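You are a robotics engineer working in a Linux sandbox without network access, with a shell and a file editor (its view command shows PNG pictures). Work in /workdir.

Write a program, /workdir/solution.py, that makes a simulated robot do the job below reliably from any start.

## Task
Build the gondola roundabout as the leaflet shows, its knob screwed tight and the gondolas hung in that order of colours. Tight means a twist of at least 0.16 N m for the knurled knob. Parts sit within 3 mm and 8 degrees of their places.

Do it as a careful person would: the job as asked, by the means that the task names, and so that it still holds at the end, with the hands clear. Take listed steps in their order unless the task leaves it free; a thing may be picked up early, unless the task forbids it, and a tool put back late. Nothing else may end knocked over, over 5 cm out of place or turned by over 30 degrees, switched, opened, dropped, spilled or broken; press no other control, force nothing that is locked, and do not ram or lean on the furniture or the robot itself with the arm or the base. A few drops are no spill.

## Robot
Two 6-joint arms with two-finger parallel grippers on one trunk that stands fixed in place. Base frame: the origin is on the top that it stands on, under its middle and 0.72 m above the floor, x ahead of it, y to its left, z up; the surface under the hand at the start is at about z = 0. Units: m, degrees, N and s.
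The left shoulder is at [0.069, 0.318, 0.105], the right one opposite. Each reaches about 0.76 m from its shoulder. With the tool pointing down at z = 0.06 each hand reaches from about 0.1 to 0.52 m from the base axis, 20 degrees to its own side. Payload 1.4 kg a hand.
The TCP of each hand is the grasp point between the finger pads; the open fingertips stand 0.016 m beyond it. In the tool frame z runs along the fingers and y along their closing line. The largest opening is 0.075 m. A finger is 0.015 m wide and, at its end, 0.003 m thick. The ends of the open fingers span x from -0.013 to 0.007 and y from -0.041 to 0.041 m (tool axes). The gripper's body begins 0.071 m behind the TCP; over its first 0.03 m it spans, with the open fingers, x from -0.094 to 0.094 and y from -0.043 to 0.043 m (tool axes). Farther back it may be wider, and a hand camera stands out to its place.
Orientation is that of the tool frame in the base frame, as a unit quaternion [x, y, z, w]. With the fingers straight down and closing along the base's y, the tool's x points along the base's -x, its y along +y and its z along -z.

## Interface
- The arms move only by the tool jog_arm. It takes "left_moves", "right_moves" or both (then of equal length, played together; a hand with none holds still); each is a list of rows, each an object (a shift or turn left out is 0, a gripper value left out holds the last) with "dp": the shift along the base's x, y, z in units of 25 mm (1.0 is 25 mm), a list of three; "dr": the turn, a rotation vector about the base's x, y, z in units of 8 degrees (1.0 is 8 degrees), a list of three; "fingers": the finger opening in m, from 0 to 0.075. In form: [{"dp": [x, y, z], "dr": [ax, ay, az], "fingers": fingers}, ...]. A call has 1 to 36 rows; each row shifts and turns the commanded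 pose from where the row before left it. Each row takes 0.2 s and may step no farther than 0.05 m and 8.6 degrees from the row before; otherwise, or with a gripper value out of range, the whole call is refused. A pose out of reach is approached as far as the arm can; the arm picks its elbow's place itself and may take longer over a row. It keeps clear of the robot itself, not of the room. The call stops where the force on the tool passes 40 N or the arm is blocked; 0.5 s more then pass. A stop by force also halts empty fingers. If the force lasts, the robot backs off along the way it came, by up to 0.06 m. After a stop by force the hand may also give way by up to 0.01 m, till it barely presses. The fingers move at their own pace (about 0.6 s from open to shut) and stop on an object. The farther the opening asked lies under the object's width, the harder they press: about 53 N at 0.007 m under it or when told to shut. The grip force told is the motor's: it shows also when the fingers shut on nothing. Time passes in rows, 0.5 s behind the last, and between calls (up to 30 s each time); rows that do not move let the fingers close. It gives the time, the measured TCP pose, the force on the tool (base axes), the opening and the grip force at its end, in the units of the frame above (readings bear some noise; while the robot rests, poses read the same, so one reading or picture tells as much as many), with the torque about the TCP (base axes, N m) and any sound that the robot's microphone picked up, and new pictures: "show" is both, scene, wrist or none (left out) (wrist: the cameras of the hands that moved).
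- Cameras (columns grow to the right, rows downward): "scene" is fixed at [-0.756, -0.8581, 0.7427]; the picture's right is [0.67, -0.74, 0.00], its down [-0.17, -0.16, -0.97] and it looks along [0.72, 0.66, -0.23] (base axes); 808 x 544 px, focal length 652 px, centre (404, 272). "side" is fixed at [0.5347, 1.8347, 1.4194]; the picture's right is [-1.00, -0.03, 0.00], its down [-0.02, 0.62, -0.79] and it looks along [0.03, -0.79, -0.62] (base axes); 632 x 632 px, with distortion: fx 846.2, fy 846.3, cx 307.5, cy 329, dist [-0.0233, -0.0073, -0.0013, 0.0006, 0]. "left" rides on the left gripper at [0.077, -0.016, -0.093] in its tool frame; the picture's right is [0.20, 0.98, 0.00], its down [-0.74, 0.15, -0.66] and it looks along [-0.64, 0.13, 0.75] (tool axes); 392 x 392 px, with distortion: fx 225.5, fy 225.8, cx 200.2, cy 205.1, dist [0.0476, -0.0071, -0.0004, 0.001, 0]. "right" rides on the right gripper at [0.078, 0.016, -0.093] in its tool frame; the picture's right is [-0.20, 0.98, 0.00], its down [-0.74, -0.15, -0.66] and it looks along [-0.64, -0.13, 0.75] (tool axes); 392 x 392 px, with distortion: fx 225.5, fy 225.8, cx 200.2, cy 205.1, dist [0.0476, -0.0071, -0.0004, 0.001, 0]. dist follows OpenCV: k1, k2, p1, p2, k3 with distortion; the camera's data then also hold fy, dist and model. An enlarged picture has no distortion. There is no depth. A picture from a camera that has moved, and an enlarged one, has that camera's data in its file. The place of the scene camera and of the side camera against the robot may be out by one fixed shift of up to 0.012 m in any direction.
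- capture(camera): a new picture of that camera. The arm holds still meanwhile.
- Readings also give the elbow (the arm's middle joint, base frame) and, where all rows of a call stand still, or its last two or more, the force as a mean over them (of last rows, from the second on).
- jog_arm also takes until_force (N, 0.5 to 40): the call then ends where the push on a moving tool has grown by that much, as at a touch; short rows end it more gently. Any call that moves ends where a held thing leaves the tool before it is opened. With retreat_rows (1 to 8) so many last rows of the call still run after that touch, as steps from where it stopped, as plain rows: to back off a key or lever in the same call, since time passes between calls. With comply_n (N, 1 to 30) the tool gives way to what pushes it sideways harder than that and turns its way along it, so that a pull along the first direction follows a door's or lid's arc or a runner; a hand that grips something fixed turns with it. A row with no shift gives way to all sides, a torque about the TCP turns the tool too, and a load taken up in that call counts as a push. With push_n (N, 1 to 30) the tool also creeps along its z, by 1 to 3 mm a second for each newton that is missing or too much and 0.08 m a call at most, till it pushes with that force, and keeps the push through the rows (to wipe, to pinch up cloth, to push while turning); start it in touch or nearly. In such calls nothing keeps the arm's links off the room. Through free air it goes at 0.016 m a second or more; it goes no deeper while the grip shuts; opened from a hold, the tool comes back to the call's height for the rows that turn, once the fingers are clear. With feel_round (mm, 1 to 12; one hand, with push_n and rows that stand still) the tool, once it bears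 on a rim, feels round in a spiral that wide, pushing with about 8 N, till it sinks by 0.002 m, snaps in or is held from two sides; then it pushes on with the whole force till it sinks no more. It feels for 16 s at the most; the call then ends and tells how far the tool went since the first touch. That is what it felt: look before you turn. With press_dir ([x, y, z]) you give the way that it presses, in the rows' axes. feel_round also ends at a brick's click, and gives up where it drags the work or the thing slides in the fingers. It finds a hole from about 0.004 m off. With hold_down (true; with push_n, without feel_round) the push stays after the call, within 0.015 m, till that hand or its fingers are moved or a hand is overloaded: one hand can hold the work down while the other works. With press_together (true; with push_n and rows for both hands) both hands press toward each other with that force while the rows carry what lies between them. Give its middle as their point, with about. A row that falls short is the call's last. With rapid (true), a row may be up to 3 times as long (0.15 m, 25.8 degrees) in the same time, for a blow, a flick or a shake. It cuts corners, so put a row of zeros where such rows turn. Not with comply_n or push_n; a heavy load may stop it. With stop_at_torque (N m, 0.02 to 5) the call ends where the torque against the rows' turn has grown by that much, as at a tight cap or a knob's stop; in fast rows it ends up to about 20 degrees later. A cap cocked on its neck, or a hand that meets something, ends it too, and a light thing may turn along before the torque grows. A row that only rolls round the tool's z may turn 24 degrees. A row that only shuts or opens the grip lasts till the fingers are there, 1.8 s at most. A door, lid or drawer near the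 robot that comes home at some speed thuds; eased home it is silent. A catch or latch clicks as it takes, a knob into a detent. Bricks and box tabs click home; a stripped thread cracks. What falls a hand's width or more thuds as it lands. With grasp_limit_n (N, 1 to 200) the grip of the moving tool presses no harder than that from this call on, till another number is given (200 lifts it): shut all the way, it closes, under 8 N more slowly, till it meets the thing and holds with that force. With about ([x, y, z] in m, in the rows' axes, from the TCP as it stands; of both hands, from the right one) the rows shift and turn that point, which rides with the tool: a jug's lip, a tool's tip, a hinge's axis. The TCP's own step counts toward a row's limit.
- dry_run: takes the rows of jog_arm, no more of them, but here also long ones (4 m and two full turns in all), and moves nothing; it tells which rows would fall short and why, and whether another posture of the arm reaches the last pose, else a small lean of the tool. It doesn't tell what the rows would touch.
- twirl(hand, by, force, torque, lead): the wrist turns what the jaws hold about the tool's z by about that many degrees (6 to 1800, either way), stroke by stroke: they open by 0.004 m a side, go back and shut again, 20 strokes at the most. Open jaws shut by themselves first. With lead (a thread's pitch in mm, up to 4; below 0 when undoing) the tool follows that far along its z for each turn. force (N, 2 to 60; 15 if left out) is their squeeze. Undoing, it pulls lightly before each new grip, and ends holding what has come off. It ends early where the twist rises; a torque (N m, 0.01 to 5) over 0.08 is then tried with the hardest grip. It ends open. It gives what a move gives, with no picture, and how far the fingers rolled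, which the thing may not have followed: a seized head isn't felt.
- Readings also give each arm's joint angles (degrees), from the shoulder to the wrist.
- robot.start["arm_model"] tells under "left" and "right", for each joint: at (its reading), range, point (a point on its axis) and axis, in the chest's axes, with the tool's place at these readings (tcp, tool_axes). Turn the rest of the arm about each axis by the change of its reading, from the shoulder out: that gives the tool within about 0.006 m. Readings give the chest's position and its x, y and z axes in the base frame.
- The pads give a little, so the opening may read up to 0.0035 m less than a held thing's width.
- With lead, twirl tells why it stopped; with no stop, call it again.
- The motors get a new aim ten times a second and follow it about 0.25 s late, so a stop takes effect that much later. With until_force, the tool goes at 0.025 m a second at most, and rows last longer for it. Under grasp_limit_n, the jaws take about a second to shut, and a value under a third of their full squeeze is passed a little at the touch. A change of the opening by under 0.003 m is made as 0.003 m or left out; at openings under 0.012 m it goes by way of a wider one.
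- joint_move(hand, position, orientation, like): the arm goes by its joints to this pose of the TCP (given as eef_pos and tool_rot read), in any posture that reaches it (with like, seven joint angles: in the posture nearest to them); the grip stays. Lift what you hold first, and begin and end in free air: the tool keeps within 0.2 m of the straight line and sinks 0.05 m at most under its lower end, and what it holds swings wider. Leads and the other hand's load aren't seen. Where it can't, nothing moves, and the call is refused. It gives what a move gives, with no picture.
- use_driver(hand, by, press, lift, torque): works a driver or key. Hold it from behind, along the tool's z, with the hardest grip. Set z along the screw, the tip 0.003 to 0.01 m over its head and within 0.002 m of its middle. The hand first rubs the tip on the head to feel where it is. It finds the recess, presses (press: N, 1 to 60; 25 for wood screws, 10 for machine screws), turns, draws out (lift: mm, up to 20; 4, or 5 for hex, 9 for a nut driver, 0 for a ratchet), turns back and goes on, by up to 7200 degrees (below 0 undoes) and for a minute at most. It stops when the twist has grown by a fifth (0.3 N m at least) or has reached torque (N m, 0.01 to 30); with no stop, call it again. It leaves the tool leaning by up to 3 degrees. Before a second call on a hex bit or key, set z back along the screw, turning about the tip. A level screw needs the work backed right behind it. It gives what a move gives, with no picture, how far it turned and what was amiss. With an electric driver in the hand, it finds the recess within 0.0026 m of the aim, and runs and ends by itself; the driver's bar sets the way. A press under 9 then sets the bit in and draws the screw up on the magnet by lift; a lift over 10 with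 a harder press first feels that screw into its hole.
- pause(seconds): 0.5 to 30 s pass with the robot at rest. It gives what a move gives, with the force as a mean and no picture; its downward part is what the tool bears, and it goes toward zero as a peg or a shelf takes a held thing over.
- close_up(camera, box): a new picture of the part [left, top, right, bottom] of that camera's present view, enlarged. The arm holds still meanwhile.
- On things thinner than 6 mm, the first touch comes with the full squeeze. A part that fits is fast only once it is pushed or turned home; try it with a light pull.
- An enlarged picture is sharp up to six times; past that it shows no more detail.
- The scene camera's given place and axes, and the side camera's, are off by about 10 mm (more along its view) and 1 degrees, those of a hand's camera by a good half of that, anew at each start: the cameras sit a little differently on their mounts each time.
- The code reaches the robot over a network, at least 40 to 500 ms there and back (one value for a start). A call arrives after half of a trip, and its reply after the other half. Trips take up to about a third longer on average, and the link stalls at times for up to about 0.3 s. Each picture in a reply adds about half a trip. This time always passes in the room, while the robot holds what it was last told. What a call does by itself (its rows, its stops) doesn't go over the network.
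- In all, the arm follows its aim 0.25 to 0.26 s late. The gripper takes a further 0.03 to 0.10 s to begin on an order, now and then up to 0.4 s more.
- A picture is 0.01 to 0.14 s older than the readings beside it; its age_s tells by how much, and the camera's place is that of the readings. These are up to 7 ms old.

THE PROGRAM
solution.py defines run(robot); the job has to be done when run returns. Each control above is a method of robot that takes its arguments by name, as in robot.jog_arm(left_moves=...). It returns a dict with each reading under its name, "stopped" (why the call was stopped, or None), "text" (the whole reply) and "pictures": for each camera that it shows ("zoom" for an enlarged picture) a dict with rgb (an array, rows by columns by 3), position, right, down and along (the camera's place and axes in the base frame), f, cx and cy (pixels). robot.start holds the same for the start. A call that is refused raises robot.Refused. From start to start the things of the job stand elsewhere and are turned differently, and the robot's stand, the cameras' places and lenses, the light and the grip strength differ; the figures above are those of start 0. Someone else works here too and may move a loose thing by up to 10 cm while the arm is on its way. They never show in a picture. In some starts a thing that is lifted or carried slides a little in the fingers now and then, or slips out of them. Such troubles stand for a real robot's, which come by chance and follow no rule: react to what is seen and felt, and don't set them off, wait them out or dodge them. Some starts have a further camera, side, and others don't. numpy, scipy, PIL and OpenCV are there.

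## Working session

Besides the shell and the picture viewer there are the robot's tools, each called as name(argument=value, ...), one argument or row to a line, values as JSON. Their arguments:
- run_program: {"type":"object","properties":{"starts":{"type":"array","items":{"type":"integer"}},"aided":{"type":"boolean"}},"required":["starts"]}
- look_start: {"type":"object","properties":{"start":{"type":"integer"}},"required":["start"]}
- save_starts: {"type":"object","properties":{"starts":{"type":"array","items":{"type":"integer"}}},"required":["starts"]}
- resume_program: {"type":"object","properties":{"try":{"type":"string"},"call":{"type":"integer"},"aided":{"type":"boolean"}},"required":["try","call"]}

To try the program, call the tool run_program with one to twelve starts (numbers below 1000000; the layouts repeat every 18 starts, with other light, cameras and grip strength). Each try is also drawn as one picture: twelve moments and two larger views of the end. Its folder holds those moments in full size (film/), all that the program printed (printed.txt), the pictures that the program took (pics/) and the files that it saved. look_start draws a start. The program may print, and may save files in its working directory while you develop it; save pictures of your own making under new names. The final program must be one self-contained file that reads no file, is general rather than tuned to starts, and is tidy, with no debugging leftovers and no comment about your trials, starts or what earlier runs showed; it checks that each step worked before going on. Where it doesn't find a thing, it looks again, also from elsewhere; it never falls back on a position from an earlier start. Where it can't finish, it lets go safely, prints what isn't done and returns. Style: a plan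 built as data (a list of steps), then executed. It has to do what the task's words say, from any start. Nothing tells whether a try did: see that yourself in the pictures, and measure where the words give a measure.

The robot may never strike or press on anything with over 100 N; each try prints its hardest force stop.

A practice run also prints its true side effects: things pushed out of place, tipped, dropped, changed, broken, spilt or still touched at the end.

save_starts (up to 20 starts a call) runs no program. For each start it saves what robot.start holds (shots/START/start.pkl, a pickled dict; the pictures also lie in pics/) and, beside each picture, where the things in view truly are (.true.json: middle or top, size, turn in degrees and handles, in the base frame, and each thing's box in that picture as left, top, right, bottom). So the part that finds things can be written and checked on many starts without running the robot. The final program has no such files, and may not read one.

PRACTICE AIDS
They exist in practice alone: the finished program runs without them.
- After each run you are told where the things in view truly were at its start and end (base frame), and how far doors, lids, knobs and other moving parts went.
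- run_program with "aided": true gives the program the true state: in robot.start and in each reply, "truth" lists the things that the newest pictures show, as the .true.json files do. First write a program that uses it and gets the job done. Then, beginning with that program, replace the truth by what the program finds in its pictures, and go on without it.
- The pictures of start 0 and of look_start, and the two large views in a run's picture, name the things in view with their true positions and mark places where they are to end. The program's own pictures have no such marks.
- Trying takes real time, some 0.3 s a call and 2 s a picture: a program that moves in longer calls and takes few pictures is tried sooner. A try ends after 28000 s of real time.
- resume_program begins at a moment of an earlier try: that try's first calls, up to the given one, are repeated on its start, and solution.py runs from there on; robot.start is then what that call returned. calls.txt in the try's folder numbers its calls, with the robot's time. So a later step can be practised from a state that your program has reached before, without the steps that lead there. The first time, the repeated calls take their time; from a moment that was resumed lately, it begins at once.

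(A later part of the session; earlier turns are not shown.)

```bash
cd /workdir && cat src/d_parts.py src/e_fitting.py
```

```text
# ---------------------------------------------------------------- the parts (lengths in mm)

COLOURS = {  # hue, saturation, value
    "red": ((-10, 10), (0.55, 1), (0.22, 1)),
    "orange": ((15, 27), (0.77, 1), (0.35, 1)),
    "yellow": ((36, 52), (0.7, 1), (0.32, 1)),
    "green": ((72, 135), (0.35, 0.75), (0.12, 0.8)),
    "blue": ((212, 238), (0.42, 0.85), (0.16, 0.8)),
    "purple": ((275, 315), (0.36, 0.75), (0.16, 0.8)),
    "brown": ((14, 23), (0.42, 0.75), (0.18, 0.56)),
    "wood": ((27, 36), (0.38, 0.68), (0.3, 1)),
    "brass": ((33, 48), (0.68, 1), (0.28, 1)),
    "cream": ((26, 46), (0.18, 0.37), (0.35, 1)),
    "white": ((0, 360), (0, 0.2), (0.6, 1)),
    "grey": ((-10, 60), (0.04, 0.25), (0.12, 0.58)),
    "dark": ((0, 360), (0, 1), (0, 0.3)),
    "felt": ((0, 360), (0, 0.25), (0.2, 0.55)),
    "steel": ((0, 360), (0, 0.65), (0, 1)),
    "any": ((0, 360), (0, 1), (0, 1)),
}


@dataclass
class Solid:
    """A cylinder or a box that has to be kept clear of."""
    pose: np.ndarray
    half: np.ndarray
    round: bool

    def at(self, pose):
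        return Solid(pose @ self.pose, self.half, self.round)

    @property
    def corners(self):
        return apply(self.pose, np.array(list(itertools.product((-1, 1), repeat=3))) * self.half)

    def distances(self, points):
        local = np.abs((points - self.pose[:3, 3]) @ self.pose[:3, :3])
        if self.round:
            local[:, 0], local[:, 1] = np.hypot(local[:, 0], local[:, 1]), -1.0
        over = local - self.half
        return norm(np.maximum(over, 0)) + np.minimum(over.max(1), 0)


def drum(radius, bottom, top, centre=(0, 0)):
    return Solid(shift(np.array([*centre, (bottom + top) / 2]) * MM),
                 np.array([radius, radius, (top - bottom) / 2]) * MM, True)


def box(xs, ys, zs, yaw=0.0):
    ends = np.array([xs, ys, zs]) * MM
    return Solid(turn(2, yaw) @ shift(ends.mean(1)), np.ptp(ends, axis=1) / 2, False)


@dataclass(eq=False)
class Kind:
    """A kind of thing. Its frame stands in the middle of its foot, z up."""
    shape: Shape
    colour: str
    solids: list
    radius: float
    height: float
    lying: tuple = None     # when it lies: the angle of its axis, the height of its foot's middle
    grips: tuple = ()       # the heights at which the pads may hold it, and its widths there
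    sure: float = 0.42      # a fit with this score leaves no doubt
    reversible: bool = False
    steady: bool = True     # it may be stood on the table

    @cached_property
    def spot(self):
        """The middle of what has its colour."""
        own = self.shape.colours == self.colour
        return np.average(self.shape.centres[own], 0, self.shape.areas[own]) * UP

    @cached_property
    def balls(self):
        """Small balls spread evenly over its surface."""
        points = np.r_[self.shape.edges[:, 0], self.shape.edges.mean(1)]
        chosen = points[:1]
        while len(chosen) < 60:
            chosen = np.r_[chosen, [points[cdist(points, chosen).min(1).argmax()]]]
        return np.c_[chosen, np.zeros(len(chosen))]


PLATE_TOP, MAST_TOP, SOCKET_DEPTH, SOCKET_OFFSET = 21, 178, 12, 78
SOCKETS = {"near right": (-1, -1, "blue"), "near left": (-1, 1, "red"),
           "far right": (1, -1, "green"), "far left": (1, 1, "green")}


def base_kind():
    top = PLATE_TOP + 0.2
    faces = block((-100, 100), (-100, 100), (2.8, PLATE_TOP), "white")
    faces += lathe([(4, PLATE_TOP), (4, MAST_TOP - 1), (3, MAST_TOP), (0, MAST_TOP)], "steel", sides=16)
    for x, y, colour in SOCKETS.values():
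        faces += lathe([(12.95, top), (4.5, top)], colour, (x * SOCKET_OFFSET, y * SOCKET_OFFSET), sides=20)
    return Kind(Shape(faces, 360), "white", [box((-100, 100), (-100, 100), (0, PLATE_TOP)), drum(4, 0, MAST_TOP)],
                100, PLATE_TOP)


TRAY_X, TRAY_Y, TRAY_TOP = (-129, 147), (-591, 390), 9
HOLDERS, HOLDER_HEIGHT = [(105, 151.4 + 68 * k) for k in range(4)], 10


def tray_kind():
    """The tray with its peg holders. Its frame lies on the felt, where the base is set out."""
    (x0, x1), (y0, y1), rim = TRAY_X, TRAY_Y, 5
    felt = np.array([(x0 + rim, y0 + rim, 0), (x1 - rim, y0 + rim, 0), (x1 - rim, y1 - rim, 0), (x0 + rim, y1 - rim, 0)])
    faces = [Face(felt * MM, "felt")]
    for centre in HOLDERS:
        faces += lathe([(12, 0), (12, HOLDER_HEIGHT), (5.7, HOLDER_HEIGHT)], "wood", centre, sides=20)
    solids = [drum(12, 0, HOLDER_HEIGHT, centre) for centre in HOLDERS]
    return Kind(Shape(faces, 360), "felt", solids, 0, 0)


def wheel_kind():
    faces = tube(15, 24, "grey") + lathe([(49.6, 0), (57, 0), (57, 7.5), (49.6, 7.5), (49.6, 0)], "dark", sides=36)
    solids = [drum(15, 0, 24), drum(57, 0, 7.5)]
    for yaw in range(0, 360, 60):
        fork = [((57.5, 66), (-10, 10), (0, 11))]
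        for side in ((4, 10), (-10, -4)):
            fork += [((66, 86.5), side, (0, 8)), ((86.5, 91), side, (0, 10.7))]
        faces += block((14, 49.6), (-4.8, 4.8), (0, 7.3), "grey", yaw)
        faces += [face for ends in fork for face in block(*ends, "grey", yaw)]
        solids += [box(*ends, yaw) for ends in fork]
    return Kind(Shape(faces, 60), "grey", solids, 91, 24, grips=((19, 30),), sure=0.3)


def tube_kind(radius, height, colour, grip):
    return Kind(Shape(tube(radius, height, colour)), colour, [drum(radius, 0, height)], radius, height,
                lying=(90, radius), grips=((grip, 2 * radius),), sure=0.6 if radius > 20 else 0.47, reversible=True)


def roof_kind():
    profile = [(4.7, 0), (29, 0), (29, 3), (12, 12), (12, 21.2), (11.2, 22), (5.5, 22), (4.7, 21.2, "any"), (4.7, 0)]
    return Kind(Shape(lathe(profile, "brown")), "brown", [drum(29, 0, 6), drum(22, 0, 10), drum(12, 0, 22)],
                29, 22, grips=((20.5, 24),))


def knob_kind():
    profile = [(0, 0, "any"), (4, 0, "red"), (14.8, 0), (14.8, 12), (13.8, 12.3), (11.8, 18), (0, 18.5)]
    return Kind(Shape(lathe(profile, "red", play=0.25)), "red", [drum(15, 0, 18)], 15, 18,
                lying=(90, 14.5), grips=((11, 29.5),))


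FLAG_THICKNESS = 9


def flag_kind(colour):
    faces = lathe([(0, 0), (3.2, 0), (4, 0.8), (4, 63.3), (3.3, 64), (0, 64)], "wood", sides=16)
    faces += block((-4.4, 4.4), (-12.9, 12.9), (42, 61.6), colour)
    return Kind(Shape(faces, 180), colour, [drum(4, 0, 64), box((-4.5, 4.5), (-13, 13), (42, 62))], 13, 64,
                lying=(90, 4.3), grips=((54, 26),), steady=False)


def fir_kind():
    profile = [(0, 0), (3.2, 0), (4, 0.8), (4, 22, "green"), (11.5, 22), (11.5, 27.5), (15, 29.3), (10, 40),
               (12.5, 41.4), (7.2, 52.8), (8.9, 53.5), (3, 69), (0, 69)]
    return Kind(Shape(lathe(profile, "wood", play=0.2, sides=20)), "green",
                [drum(4, 0, 22), drum(15, 22, 39), drum(12.5, 39, 53), drum(9, 53, 69)], 15, 69,
                lying=(102, 21), grips=((31, 30),), steady=False)


def gondola_kind(colour):
    body = [(0, 0), (13, 0), (16.8, 4.7), (17.5, 16, "dark"), (17.5, 26, colour), (16.5, 30), (14.3, 34), (0, 39)]
    head = [(0, 60), (7, 60), (7.8, 60.8), (7.8, 73.2), (7, 74), (0, 74)]
    faces = (lathe(body, colour, play=1.2, sides=20) + lathe([(2.5, 38), (2.5, 60)], "steel", sides=12)
             + lathe(head, colour, sides=20))
    return Kind(Shape(faces), colour, [drum(17.5, 0, 38), drum(2.4, 38, 60), drum(7.8, 60, 74)], 17, 74,
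                lying=(90, 17), grips=((71.5, 15.6), (20, 36)))


KINDS = {  # the most telling ones first
    "tray": tray_kind(),
    "base": base_kind(),
    **{f"{colour} gondola": gondola_kind(colour)
       for colour in ("blue", "yellow", "red", "purple", "orange", "green")},
    "wheel": wheel_kind(),
    "fir": fir_kind(),
    "knob": knob_kind(),
    "short sleeve": tube_kind(10, 24, "red", 17),
    **{f"{colour} flag": flag_kind(colour) for colour in ("blue", "red")},
    "roof": roof_kind(),
    "house": tube_kind(26, 30, "cream", 22),
    "long sleeve": tube_kind(12, 36, "wood", 28),
    "ring": tube_kind(13, 9, "brass", 10),
}


@dataclass(eq=False)
class Thing:
    name: str
    kind: Kind
    pose: np.ndarray = None   # None while it is in a hand or has not been found
    fitted: bool = False

    @property
    def middle(self):
        return apply(self.pose, self.kind.shape.middle)

    @property
    def solids(self):
        return [solid.at(self.pose) for solid in self.kind.solids]


# ---------------------------------------------------------------- finding shapes in pictures

NEUTRAL = 0.25
LINEAR_LIGHT = np.linspace(0, 1, 256, dtype=np.float32) ** 2.2
OPPONENTS = np.array([(16, 34, 6), (40, -60, 20), (20, 40, -60)], np.float32)


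@lru_cache(8)
def gradients(view):
    """The gradients of lightness and tint along x and y, in units of the picture's grain."""
    light = cv2.GaussianBlur(cv2.LUT(view.rgb, LINEAR_LIGHT), (0, 0), 0.9)
    gain = (cv2.dilate(light, np.ones((7, 7))) + 0.01) ** -0.55
    dx, dy = (cv2.transform(cv2.Scharr(light, -1, *order, scale=1 / 32) * gain, OPPONENTS) for order in ((1, 0), (0, 1)))
    grain = 0.35 + 2 * float(np.percentile(norm(dx[::3, ::3]), 35))
    return dx / grain, dy / grain


def edge_strength(across, along):
    """0 to 1, from the gradient's size across an expected edge and along it."""
    excess = np.maximum(across - 1.5 * along, 0)
    return excess ** 2 / (excess ** 2 + 1.0)


def as_evidence(view, likeness):
    """A map from 0 to 1 as hundredths over NEUTRAL; hidden pixels tell nothing."""
    return ((likeness - NEUTRAL) * 100 * view.clear).astype(np.int8)


@lru_cache(24)
def edge_maps(view, blur):
    """For eight directions, the evidence of an edge of that direction at or near each pixel."""
    dx, dy = gradients(view)
    xx, xy, yy = (np.einsum("ijk,ijk->ij", a, b) for a, b in ((dx, dx), (dx, dy), (dy, dy)))
    sizes = [np.sqrt(np.abs(xx * c * c + 2 * xy * c * s + yy * s * s)) for c, s, _ in heading(np.arange(8) * 22.5).tolist()]
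    maps = []
    for k, across in enumerate(sizes):
        crest = across >= 1.05 * cv2.GaussianBlur(across, (0, 0), 1.5)
        strength = edge_strength(across, sizes[k - 4]) * crest
        strength = cv2.dilate(strength, cv2.getStructuringElement(cv2.MORPH_ELLIPSE, (2 * blur + 1,) * 2))
        maps.append(as_evidence(view, cv2.GaussianBlur(strength, (0, 0), 0.5 + 0.6 * blur)))
    return maps


@lru_cache(100)
def colour_map(view, colour):
    """The evidence that each pixel has a colour of COLOURS."""
    hsv = cv2.cvtColor(cv2.GaussianBlur(view.rgb, (0, 0), 0.7), cv2.COLOR_RGB2HSV_FULL)
    low, high = np.transpose(COLOURS[colour])
    away = np.arange(256)[:, None] * (360 / 256, 1 / 255, 1 / 255) - (low + high) / 2
    off = np.maximum(np.abs(wrap(away)) - (high - low) / 2, 0) / (4.0, 0.07, 0.08)
    hue, saturation, value = cv2.split(cv2.LUT(hsv, np.exp(-off[None] ** 2 / 2).astype(np.float32)))
    glare = 0.7 * (view.rgb[..., 1] > 240) * (colour in ("wood", "brass", "cream"))
    return as_evidence(view, np.maximum(hue * saturation * value, glare))


def eye_in(pose, view):
    return apply(inverse(pose), view.pose[:3, 3])


def hidden(view, points, others):
    """Which points lie behind the camera or behind one of the other (shape, pose) pairs."""
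    eye = view.pose[:3, 3]
    behind = view.depth(points) < 0.02
    for shape, pose in others:
        near = ~behind & (norm(np.cross(unit(points - eye), apply(pose, shape.middle) - eye)) < shape.reach)
        if near.any():
            behind[near] = shape.hides(apply(inverse(pose), points[near]), eye_in(pose, view))
    return behind


def unhidden(view, points, others):
    seen = view.shows(view.project(points), 3)
    seen[seen] = ~hidden(view, points[seen], others)
    return seen


def edge_marks(view, shape, pose, count):
    """Outline points of a shape with their pixels, the normals there, weights and play."""
    points, runs, weights, play = shape.outline(eye_in(pose, view), count)
    pixels = view.project(apply(pose, points))
    along = unit(view.project(apply(pose, points + runs * MM)) - pixels)
    return points, pixels, np.c_[-along[:, 1], along[:, 0]], weights, play


def direction_bins(normals):
    return np.round(np.arctan2(normals[:, 1], normals[:, 0]) / (math.pi / 8)).astype(int) % 8


def slide(view, shape, pose, shifts, others=(), blur=0):
    """How well the shape matches the picture when it is moved by each of these shifts."""
    middle = apply(pose, shape.middle)
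    offsets = view.project(middle + shifts) - view.project(middle)
    span = int(min(np.abs(offsets).max() + 2, 160))
    points, pixels, normals, weights, _ = edge_marks(view, shape, pose, 110)
    skin, colours = shape.skin(eye_in(pose, view), 30)
    edges = edge_maps(view, blur)
    groups = ((points, pixels, [edges[k] for k in direction_bins(normals)], weights),
              (skin, view.project(apply(pose, skin)), [colour_map(view, c) for c in colours], np.ones(len(skin))))
    scores = []
    for points, pixels, images, weights in groups:
        total = np.zeros((2 * span + 1,) * 2, np.float32)
        for k in np.flatnonzero(~hidden(view, apply(pose, points), others)):
            low = pixels[k].round().astype(int) - span
            (u0, v0), (u1, v1) = np.maximum(low, 0), np.minimum(low + len(total), view.size)
            if u0 < u1 and v0 < v1:
                total[v0 - low[1]:v1 - low[1], u0 - low[0]:u1 - low[0]] += (
                    np.float32(weights[k]) * images[k][v0:v1, u0:u1])
        scores.append(NEUTRAL + total / (100 * max(weights.sum(), 1e-6)))
    return sample(scores[0] * (0.25 + 0.75 * scores[1]), offsets + span)


@dataclass
class Edges:
    """Edges found in one picture: for outline points, a pixel and the normal of the edge there."""
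    view: View
    points: np.ndarray
    pixels: np.ndarray
    normals: np.ndarray
    strength: np.ndarray
    weights: np.ndarray
    noise: np.ndarray
    trust: np.ndarray = None

    def misses(self, pose):
        """In units of the expected noise."""
        return ((self.view.project(apply(pose, self.points)) - self.pixels) * self.normals).sum(1) / self.noise

    def weigh(self, pose):
        """Trusts each edge by how well it agrees with this pose."""
        self.trust = 0.5 * np.sqrt(self.weights * self.strength) / (1 + (self.misses(pose) / 1.5) ** 2)
        return self

    def equations(self, pose, centre):
        """Weighted misses, and their slopes with a shift of the shape and a turn about centre."""
        misses = self.misses(pose)
        slopes = np.transpose([self.misses(shift(step) @ pose) - misses for step in np.eye(3) * 1e-5]) / 1e-5
        levers = apply(pose, self.points) - centre
        return np.c_[slopes, np.radians(np.cross(levers, slopes))] * self.trust[:, None], misses * self.trust


def find_edges(view, shape, pose, tolerance, others=(), count=300):
    """Takes for each outline point the likeliest edge across it, within about tolerance (m)."""
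    marks = edge_marks(view, shape, pose, count)
    seen = unhidden(view, apply(pose, marks[0]), others)
    points, pixels, normals, weights, play = (values[seen] for values in marks)
    if not len(points):
        return Edges(view, points, pixels, normals, weights, weights, play)
    noise = np.clip(np.hypot(tolerance, play) * view.focal[0] / view.depth(apply(pose, points)), 0.6, 16)
    steps = np.arange(-int(2.5 * noise.max()) - 2, int(2.5 * noise.max()) + 3)
    lines = pixels[:, None] + steps[:, None] * normals[:, None]
    dx, dy = (sample(g, lines) for g in gradients(view))
    nx, ny = normals[:, 0, None, None], normals[:, 1, None, None]
    across = norm(dx * nx + dy * ny)
    strength = edge_strength(across, norm(dy * nx - dx * ny)) * view.shows(lines)
    before, here, after = across[:, :-2], across[:, 1:-1], across[:, 2:]
    strength = strength[:, 1:-1] * (here > before) * (here >= after)
    best = (strength * here ** 0.3 * np.exp(-0.5 * (steps[1:-1] / (1.5 * noise[:, None])) ** 2)).argmax(1)
    pick = np.arange(len(best)), best
    curve = np.minimum(before[pick] - 2 * here[pick] + after[pick], -1e-6)
    offset = steps[1:-1][best] + np.clip(0.5 * (before[pick] - after[pick]) / curve, -0.5, 0.5)
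    return Edges(view, points, pixels + offset[:, None] * normals, normals, strength[pick], weights, noise)


@dataclass
class Fit:
    pose: np.ndarray
    edges: float       # share of the visible outline that was found
    colour: float      # share of the visible surface that has its colour
    shown: float       # how many whole outlines the pictures show between them
    found: list

    @property
    def score(self):
        return self.edges * (0.25 + 0.75 * self.colour) * min(1.0, self.shown / 0.3)


def spin_lock(shape, pose):
    """A stiffness that keeps a round shape from spinning about its own axis while it is fitted."""
    axis = np.r_[0, 0, 0, pose[:3, 2]]
    return np.outer(axis, axis) * (0.0 if shape.period else 1e4)


def fit(views, shape, pose, spread, others=(), prior=None, tolerance=1.2 * MM, count=300, rounds=5):
    """Refines a pose on the edges in these pictures.

    spread tells how far it may be from the prior: along x, y, z (m) and about them (degrees).
    """
    prior = pose if prior is None else prior
    stiffness, middle = 1 / np.array(spread, float) ** 2, shift(shape.middle)
    for width in np.geomspace(tolerance, 0.15 * MM, rounds):
        found = [find_edges(view, shape, pose, width, others, count) for view in views]
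        for _ in range(2):
            matrix = np.diag(stiffness) + spin_lock(shape, pose)
            pull = stiffness * np.concatenate(difference(prior @ middle, pose @ middle))
            for edges in found:
                slopes, misses = edges.weigh(pose).equations(pose, apply(pose, shape.middle))
                matrix, pull = matrix + slopes.T @ slopes, pull + slopes.T @ misses
            step = -np.linalg.solve(matrix, pull)
            pose = moved(pose @ middle, step[:3], step[3:]) @ inverse(middle)
    return rate(shape, pose, found, others, count)


def rate(shape, pose, found, others, count):
    hits = sum((e.weights * e.strength * (np.abs(e.misses(pose)) < 2)).sum() for e in found)
    likeness = []
    for view in (edges.view for edges in found):
        skin, colours = shape.skin(eye_in(pose, view), 40)
        seen = unhidden(view, apply(pose, skin), others)
        pixels = view.project(apply(pose, skin[seen])).round().astype(int)
        likeness += [NEUTRAL + colour_map(view, c)[v, u] / 100 for c, (u, v) in zip(colours[seen], pixels)]
    return Fit(pose, hits / max(sum(e.weights.sum() for e in found), 1.0),
               float(np.mean(likeness)) if likeness else 0.0, sum(len(e.points) for e in found) / count, found)


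def fit_beside(views, shape, pose, landmark, others):
    """Fits a shape while each camera is shifted across its view till a landmark, a (shape, pose) pair, is in place."""
    count, middle = 260, shift(shape.middle)
    stiffness = 1 / np.r_[[4 * MM] * 3, [6] * 3, [MM] * 2 * len(views)] ** 2
    change = np.zeros(len(stiffness))
    for width in np.geomspace(MM, 0.15 * MM, 5):
        found = [find_edges(view, shape, pose, width, others, count) for view in views]
        fixed = [find_edges(view, *landmark, width, [(shape, pose), *others], count) for view in views]
        for _ in range(2):
            matrix, pull = np.diag(stiffness), stiffness * change
            matrix[:6, :6] += spin_lock(shape, pose)
            for k, view in enumerate(views):
                used = np.r_[:6, 2 * k + 6:2 * k + 8]
                for edges, at, moves in ((found[k], pose, 1.0), (fixed[k], landmark[1], 0.0)):
                    own, misses = edges.weigh(at).equations(at, apply(pose, shape.middle))
                    slopes = np.c_[own * moves, -own[:, :3] @ view.pose[:3, :2]]
                    matrix[np.ix_(used, used)] += slopes.T @ slopes
                    pull[used] += slopes.T @ misses
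            step = -np.linalg.solve(matrix, pull)
            change += step
            pose = moved(pose @ middle, step[:3], step[3:6]) @ inverse(middle)
            for view, across in zip(views, step[6:].reshape(-1, 2)):
                view.pose = moved(view.pose, view.pose[:3, :2] @ across)
    return rate(shape, pose, found, others, count), rate(*landmark, fixed, [(shape, pose), *others], count)
```

```bash
cd /workdir && cat src/f_finding.py src/g_room.py
```

```text
# ---------------------------------------------------------------- calibration

VIEW_SPREAD = np.array([0.7 * MM] * 3 + [0.15] * 3)
RESTING = np.array([0.02, 0.02, 0.2 * MM, 0.1, 0.1, 10.0])


def camera_slopes(view):
    """How the camera shifts and turns with each calibration value."""
    kin, values, columns = view.kin, view.kin.calibration, []
    for step in np.diag(ARM_SPREAD) * 1e-3:
        kin.set_calibration(values + step)
        columns.append(np.concatenate(difference(view.pose, kin.camera(view.q))) / step.sum())
    kin.set_calibration(values)
    return np.transpose(columns)


def calibrate(kins, sightings, rounds):
    """Adjusts the arms' calibration and the things' poses to the (thing, Edges) pairs together."""
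    things = list(dict.fromkeys(thing for thing, _ in sightings))
    views = list(dict.fromkeys(edges.view for _, edges in sightings))
    spreads = {**dict.fromkeys(kins, ARM_SPREAD), **dict.fromkeys(views, VIEW_SPREAD),
               **dict.fromkeys(things, RESTING)}
    spread = np.concatenate(list(spreads.values()))
    columns = dict(zip(spreads, np.split(np.arange(len(spread)), np.cumsum([len(s) for s in spreads.values()]))))
    priors = {thing: thing.pose for thing in things}
    for _ in range(rounds):
        now = np.zeros(len(spread))
        for kin in kins:
            now[columns[kin]] = kin.calibration
        for thing in things:
            now[columns[thing]] = np.concatenate(difference(priors[thing], thing.pose))
        matrix, pull = np.diag(spread ** -2.0), now / spread ** 2
        for view in views:
            view.place()
        by_arm = {view: camera_slopes(view) for view in views}
        for thing, edges in sightings:
            view = edges.view
            own, misses = edges.equations(thing.pose, thing.pose[:3, 3])
            camera = -edges.equations(thing.pose, view.pose[:3, 3])[0]
            slopes = np.c_[own, camera, camera @ by_arm[view]]
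            used = np.r_[columns[thing], columns[view], columns[view.kin]]
            matrix[np.ix_(used, used)] += slopes.T @ slopes
            pull[used] += slopes.T @ misses
        step = -np.linalg.solve(matrix, pull)
        for kin in kins:
            kin.set_calibration(kin.calibration + step[columns[kin]])
        for thing in things:
            thing.pose = moved(thing.pose, *step[columns[thing]].reshape(2, 3))
        for view in views:
            view.pose = moved(view.kin.camera(view.q), *step[columns[view]].reshape(2, 3))


# ---------------------------------------------------------------- finding things on the table

CELL = 5 * MM
TABLE_GRID = np.stack(np.meshgrid(np.arange(-0.2, 0.75, CELL), np.arange(-0.7, 0.95, CELL), 0.0,
                                  indexing="ij"), -1)[:, :, 0]


def colour_at(views, colour, points):
    """How far the pictures agree that these points have a colour."""
    total, count = np.zeros(points.shape[:-1]), np.full(points.shape[:-1], 0.3)
    for view in views:
        distance = norm(points - view.pose[:3, 3])
        near = (distance < 0.65) & (view.depth(points) > 0.6 * distance)
        if near.any():
            pixels = view.project(points[near])
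            shown = view.shows(pixels)
            total[near] += shown * sample(colour_map(view, colour).astype(np.float32) / 100 + NEUTRAL, pixels)
            count[near] += shown
    return total / count


def blobs(heat, radius, count):
    """The places of the strongest spots of about this radius in a map over TABLE_GRID; NaN is unknown."""
    known = np.isfinite(heat).astype(float)
    inner, outer = (cv2.GaussianBlur(np.nan_to_num(heat), (0, 0), size) / (cv2.GaussianBlur(known, (0, 0), size) + 0.1)
                    for size in (0.6 * radius / CELL, 1.5 * radius / CELL))
    spots = (inner - 0.9 * outer) * known
    peaks = (spots == ndimage.maximum_filter(spots, int(2 * radius / CELL) | 1)) & (spots > max(0.02, 0.3 * spots.max()))
    return TABLE_GRID[peaks][np.argsort(-spots[peaks])[:count]]


def level_shifts(radius, step):
    steps = np.arange(-radius, radius + step / 2, step)
    shifts = np.array(list(itertools.product(steps, steps, [0.0])))
    return shifts[norm(shifts) <= radius]


def best_slide(views, shape, poses, shifts, others=(), blur=0):
    """Of these poses, each moved by each of the shifts, the one that matches best: its score and itself."""
    scores = np.array([np.mean([slide(view, shape, pose, shifts, others, blur) for view in views], 0) for pose in poses])
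    which, where = np.unravel_index(scores.argmax(), scores.shape)
    return scores.max(), shift(shifts[where]) @ poses[which]


def slide_across(view, shape, pose, reach, others=()):
    """The shift across the line of sight, up to reach, with which a shape matches a picture best."""
    shifts = level_shifts(reach, reach / 16) @ view.pose[:3, :3].T
    blur = int(np.clip(0.8 * MM * view.scale(apply(pose, shape.middle)), 1, 4))
    scores = slide(view, shape, pose, shifts, others, blur)
    return shifts[(scores * (1 - 0.15 * norm(shifts) / reach)).argmax()]


def best_views(views, centre, radius, count):
    """The pictures that show most of this ball, and show it largest."""
    rim = centre + np.r_[np.eye(3), -np.eye(3), np.zeros((1, 3))] * radius
    worth = [((view.shows(view.project(rim)) & (view.depth(rim) > 0.03)).mean() - 0.5) * view.focal[0]
             / norm(centre - view.pose[:3, 3]) for view in views]
    return [views[k] for k in np.argsort(worth)[::-1][:count] if worth[k] > 0]


def fit_alone(view, shape, poses, others=()):
    """Fits a large shape in one picture whose camera may be some degrees off."""
    eye, pose = view.pose[:3, 3], poses[0]
    for degrees in (10, 3):
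        ray = apply(pose, shape.middle) - eye
        reach = math.radians(degrees) * norm(ray)
        slid = best_slide([view], shape, poses, level_shifts(reach, reach / 24) @ view.pose[:3, :3].T, others, blur=3)[1]
        by = slid[:3, 3] - pose[:3, 3]
        swivel = pose_of(eye, np.degrees(np.cross(unit(ray), unit(ray + by)))) @ shift(-eye)
        found = fit([view], shape, swivel @ shift(-by) @ slid, (0.02, 0.02, 0.02, 2, 2, 4), others, tolerance=6 * MM, rounds=7)
        pose = found.pose
        poses = pose @ turn(2, [-3, 0, 3])
        if found.edges > 0.7:
            break
    return found


def locate_base(views):
    shape, level = KINDS["base"].shape, TRAY_TOP * MM

    def ring_colours(view, pose):
        rim = heading(np.arange(0, 360, 45)) * 8.5
        return sum(sample(colour_map(view, colour).astype(np.float32), view.project(
            apply(pose, (rim + (x * SOCKET_OFFSET, y * SOCKET_OFFSET, PLATE_TOP)) * MM))).mean()
            for x, y, colour in SOCKETS.values())

    best = []
    for place in blobs(colour_at(views, "white", TABLE_GRID + UP * (level + PLATE_TOP * MM)), 0.1, 4) + UP * level:
        fits = [fit_alone(view, shape, upright(place, np.arange(-45, 45, 6)))
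                for view in best_views(views, place, 0.07, 3)]
        best = max(best, fits, key=lambda group: sum(f.score for f in group))
    if not best or max(f.score for f in best) < 0.5:
        raise Trouble("the base was not found")
    clearest = max(best, key=lambda f: f.score * f.shown)
    pose = max(clearest.pose @ turn(2, np.arange(0, 360, 90)), key=lambda p: ring_colours(clearest.found[0].view, p))
    return upright([*np.median([f.pose[:2, 3] for f in best if f.score > 0.5], 0), level], bearing(pose[:3, 0]))


def sight_base(views, base):
    """The base's edges in each of the pictures that show it well."""
    fits = [fit_alone(view, base.kind.shape, base.pose @ turn(2, np.arange(-8, 9, 4)))
            for view in best_views(views, base.pose[:3, 3], 0.05, len(views))]
    return [(base, f.found[0]) for f in fits if f.score > 0.5 and f.shown > 0.35]


def locate_fingers(kin, views):
    """Finds where the camera sits on the tool, from the open fingers that all its pictures show."""
    faces = []
    for rings in (finger_rings(side, WIDE)[:3] for side in (-1, 1)):
        faces += [Face(rings[0], "dark")] + [Face(np.array([low[k - 1], low[k], high[k], high[k - 1]]), "dark")
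                                             for high, low in zip(rings, rings[1:]) for k in range(4)]
    shape, view = Shape(faces, 360), copy.copy(views[0])
    shape.painted[:] = False
    view.rgb, view.pose = np.mean([v.rgb for v in views], 0).astype(np.uint8), kin.told_mount
    view.clear = np.ones_like(view.clear)
    shifts = level_shifts(20 * MM, 0.5 * MM) @ view.pose[:3, :3].T
    poses = [shift(view.pose[:3, 2] * depth * MM) for depth in range(-20, 21, 2)]
    pose = best_slide([view], shape, poses, shifts, blur=1)[1]
    for _ in range(2):
        found = fit([view], shape, pose, (0.01, 0.01, 0.01, 0.4, 0.4, 0.4), prior=np.eye(4), tolerance=0.8 * MM)
        pose = found.pose
    debug("fingers", kin.side, found.score, difference(np.eye(4), pose))  # dev
    if found.edges < 0.4:
        raise Trouble(f"the {kin.side} camera does not show its fingers")
    kin.camera_in_tool = inverse(pose) @ kin.told_mount
    kin.set_calibration(kin.calibration)


def locate_tray(views, base):
    """Finds the tray on which the base stands."""
    shape, others = KINDS["tray"].shape, [(base.kind.shape, base.pose)]
    pose = upright(base.pose[:3, 3])
    return fit(views, shape, pose, (0.02, 0.02, 0.1 * MM, 0.01, 0.01, 1), others, tolerance=6 * MM, count=900).pose


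STANDING = (0.02, 0.02, 1.5 * MM, 1, 1, 20)
LYING = (0.02, 0.02, 3 * MM, 8, 8, 20)
LIKELY = 0.27    # the least score of a fit that is believed


def resting_poses(kind, place, levels, manner):
    """The poses in which a part may rest with its colour over this place."""
    if manner == "standing":
        poses = turn(2, np.arange(0, kind.shape.period or 1, min(30, 600 / kind.radius)))
    elif manner == "lying" and kind.lying:
        poses = raised(turn(2, np.arange(0, 360, 18)) @ turn(1, kind.lying[0]), kind.lying[1] * MM)
    elif manner == "leaning" and len(levels) > 1 and not kind.shape.period:
        poses, levels = turn(2, np.arange(0, 360, 45)) @ turn(1, min(450 / kind.radius, 25)), [0.7 * max(levels)]
    else:
        return []
    poses = np.concatenate([raised(poses, level) for level in levels])
    return shift((place - apply(poses, kind.spot)) * (1, 1, 0)) @ poses


def guesses(room, kind, views, cells):
    """Yields fits of a kind of part at likely places among these cells, the cheaply found ones first."""
    others, floor = room.shapes(), TABLE_GRID[cells] + np.outer(room.level(TABLE_GRID[cells]), UP)

    def heat_at(height):
        heat = np.full(cells.shape, np.nan)
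        heat[cells] = colour_at(views, kind.colour, floor + UP * height)
        return heat

    def fits(places, manner, reach, view_count):
        slid = []
        for place in places:
            levels = np.unique(room.level(place + heading(np.arange(0, 360, 45)) * min(kind.radius, 30) * MM))
            poses = resting_poses(kind, place, levels, manner)
            near = best_views(views, place + kind.spot, 0.7 * kind.shape.reach, 5)
            if len(poses) and len(near) > 1:
                slid.append((*best_slide(near[:view_count], kind.shape, poses, level_shifts(reach, 1.2 * MM), others, 1), near))
        for _, pose, near in sorted(slid, key=lambda entry: -entry[0])[:3]:
            yield fit(near, kind.shape, pose, STANDING if manner == "standing" else LYING, others, tolerance=2 * MM, count=150)

    radius, heat = min(kind.radius, 60) * MM, heat_at(kind.spot[2])
    yield from fits(blobs(heat, radius, 5), "standing", 0.016 + radius / 4, 4)
    yield from fits(blobs(heat_at(min(radius, 0.02)), radius, 3), "lying", 0.016, 3)
    yield from fits(blobs(heat, radius, 5), "leaning", 0.016, 3)
    step = max(7, round(kind.radius * MM / CELL))
    tiles = TABLE_GRID[::step, ::step][ndimage.maximum_filter(np.nan_to_num(heat), step)[::step, ::step] > 0.4]
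    swept = list(fits(tiles, "standing", 0.75 * step * CELL, 2))
    yield from swept
    yield from fits([found.pose[:3, 3] * (1, 1, 0) for found in swept], "leaning", 0.016, 3)


def locate_part(room, kind, views, cells):
    """The best fit of a kind of part on the free ones among these cells of TABLE_GRID, or None."""
    best = None
    for found in guesses(room, kind, views, cells & room.vacant(TABLE_GRID + UP * TRAY_TOP * MM + kind.spot)):
        if found.score > (best.score if best else 0.5 * LIKELY) and room.has_space(kind, found.pose):
            best = found
            if best.score > kind.sure:
                break
    return best


# ---------------------------------------------------------------- what the arms have to keep clear of

FAR = 0.04
TRUNK = [drum(50, 0, 50), drum(32, 50, 160), box((-260, 10), (-32, 32), (100, 800))]
FOOT = [box((-36, 36), (-100, 100), (0, 4)), drum(40, 0, 140)]
# The cores that the robot's own guard keeps the hands away from.
CORES = {"trunk": [drum(34, 0, 40), drum(7, -40, 500).at(shift((0.008, 0, 0.09)) @ turn(1, -19))],
         "foot": box((-22, 22), (-88, 88), (0, 42)), "shoulder": box((-30, 44), (-5, 5), (-12, 12)),
         "upper arm": box((-10, 10), (-20, 20), (0, 264))}
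TABLE = box((-900, 900), (-1500, 1500), (-100, 0))
# Round the tray, in its frame: the leaflet and its stand, a rack, a box, two benches and the wall.
FURNITURE = [box((-3, 8), (-290, 140), (0, 305)).at(shift((0.195, 0, -TRAY_TOP * MM)) @ turn(1, 29)),
             box((215, 400), (-290, 130), (-9, 25)), box((260, 400), (-290, 130), (-9, 100)), box((155, 385), (-475, -335), (-9, 40)),
             box((145, 400), (-700, -465), (-9, 40)), box((-130, 500), (525, 1500), (-9, 185)),
             box((-300, 500), (-1800, -715), (-9, 230)), box((390, 600), (-1800, 1500), (-9, 1500))]
# Until they have been seen: whatever stands on the table, and whatever stands round it.
UNSEEN_PARTS = [box((-900, 900), (-1500, 1500), (0, 95))]
UNSEEN_FURNITURE = UNSEEN_PARTS + [box((near, 900), (-1500, 1500), (0, top))
                                   for near, top in ((100, 205), (520, 300), (600, 1500))]


def gaps_to(groups, some_balls):
    """The gap from each ball to the nearest solid of these groups, up to FAR."""
    flat = some_balls.reshape(-1, 4)
    gaps = np.full(len(flat), FAR)
    lows, highs = np.array((flat[:, :3] - flat[:, 3:] - FAR).T), np.array((flat[:, :3] + flat[:, 3:] + FAR).T)
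    for solids in filter(None, groups):
        corners = np.concatenate([solid.corners for solid in solids])
        near = np.flatnonzero(lows[2] < corners[:, 2].max())
        for k in (1, 0):
            near = near[(lows[k, near] < corners[:, k].max()) & (highs[k, near] > corners[:, k].min())]
        for solid in solids if len(near) else ():
            gaps[near] = np.minimum(gaps[near], solid.distances(flat[near, :3]) - flat[near, 3])
    return gaps.reshape(some_balls.shape[:-1])


def guard_gap(kin, q, hand):
    """How far these postures are from being refused because the hand would meet the robot's body."""
    frames, hand = kin.frames(q), hand[hand[:, 3] > 0]
    guarded = np.concatenate([placed(frames[3], WRIST_BALLS + (0, 0, 0, 15 * MM)),
                              placed(frames[6], np.c_[hand[:, :3], np.minimum(hand[:, 3] + 22 * MM, 37 * MM)])], -2)
    feet = [[CORES["foot"].at(shift(kin.foot * (1, side, 0)))] for side in (-1, 1)]
    return np.min([gaps_to([CORES["trunk"], *feet], guarded),
                   gaps_to([[CORES["shoulder"]]], placed(inverse(frames[0]), guarded)),
                   gaps_to([[CORES["upper arm"]]], placed(inverse(frames[1]), guarded))], (0, -1))


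def thinned(some_balls):
    """All the large balls and a few of the small ones."""
    radii = some_balls.reshape(-1, *some_balls.shape[-2:])[0, :, 3]
    return some_balls[..., (radii > 15 * MM) | (np.arange(len(radii)) % 3 == 0), :]


def gap_between(ones, others):
    """Roughly the least gap between two sets of balls; either may be a stack of sets."""
    ones, others = thinned(ones).astype(np.float32), thinned(others).astype(np.float32)
    a, b = ones[..., :3], np.swapaxes(others[..., :3], -1, -2)
    squares = (a * a).sum(-1)[..., None] + (b * b).sum(-2)[..., None, :] - 2 * a @ b
    return (np.sqrt(np.abs(squares)) - ones[..., 3, None] - others[..., None, :, 3]).min((-1, -2))


def sight_lines(eyes, targets):
    """Small balls along the lines from the eyes to the targets, but for their ends."""
    way = unit(targets - eyes)
    points = np.linspace(eyes + 0.03 * way, targets - 0.02 * way, 30, axis=1)
    return np.concatenate([points, np.full(points.shape[:2] + (1,), 4 * MM)], -1)


class Room:
    """What is known of the table and of the things on it."""

    def __init__(self, names):
        self.things = {name: Thing(name, KINDS[name.rstrip(" 12")]) for name in ("tray", "base", *names)}
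        self.tray, self.base = self.things["tray"], self.things["base"]
        self.parts = [self.things[name] for name in names]
        self.kins = []
        self.unseen = UNSEEN_FURNITURE

    @property
    def fixtures(self):
        feet = [solid.at(kin.stand @ shift(kin.foot * (1, 1, 0))) for kin in self.kins for solid in FOOT]
        return TRUNK + feet + ([] if self.tray.pose is None else [solid.at(self.tray.pose) for solid in FURNITURE])

    def standing(self, ignore=()):
        return [thing for thing in self.things.values() if thing.pose is not None and thing not in ignore]

    def shapes(self, ignore=()):
        """The shapes that may hide something from a camera, with their poses."""
        return [(thing.kind.shape, thing.pose) for thing in self.standing(ignore)]

    def obstacles(self, ignore=()):
        """Groups of solids: all that stands on the table or round it."""
        return [[solid] for solid in self.fixtures] + [thing.solids for thing in self.standing(ignore)]

    def floor(self):
        tray = [] if self.tray.pose is None else [box(TRAY_X, TRAY_Y, (-TRAY_TOP, 0)).at(self.tray.pose)]
        return [[TABLE], tray]

    def level(self, points):
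        """The height of the tray or of the bare table under these points."""
        x, y, _ = np.moveaxis(apply(inverse(self.tray.pose), points), -1, 0) / MM
        return TRAY_TOP * MM * ((x > TRAY_X[0]) & (x < TRAY_X[1]) & (y > TRAY_Y[0]) & (y < TRAY_Y[1]))

    def vacant(self, points):
        """Where nothing is known to stand."""
        return gaps_to(self.obstacles(), np.insert(points, 3, 0.0, -1)) > 3 * MM

    def has_space(self, kind, pose):
        body = placed(pose, np.r_[kind.balls, [[*kind.spot, 7 * MM]]])
        return gaps_to([thing.solids for thing in self.standing()], body).min() > -4 * MM
```

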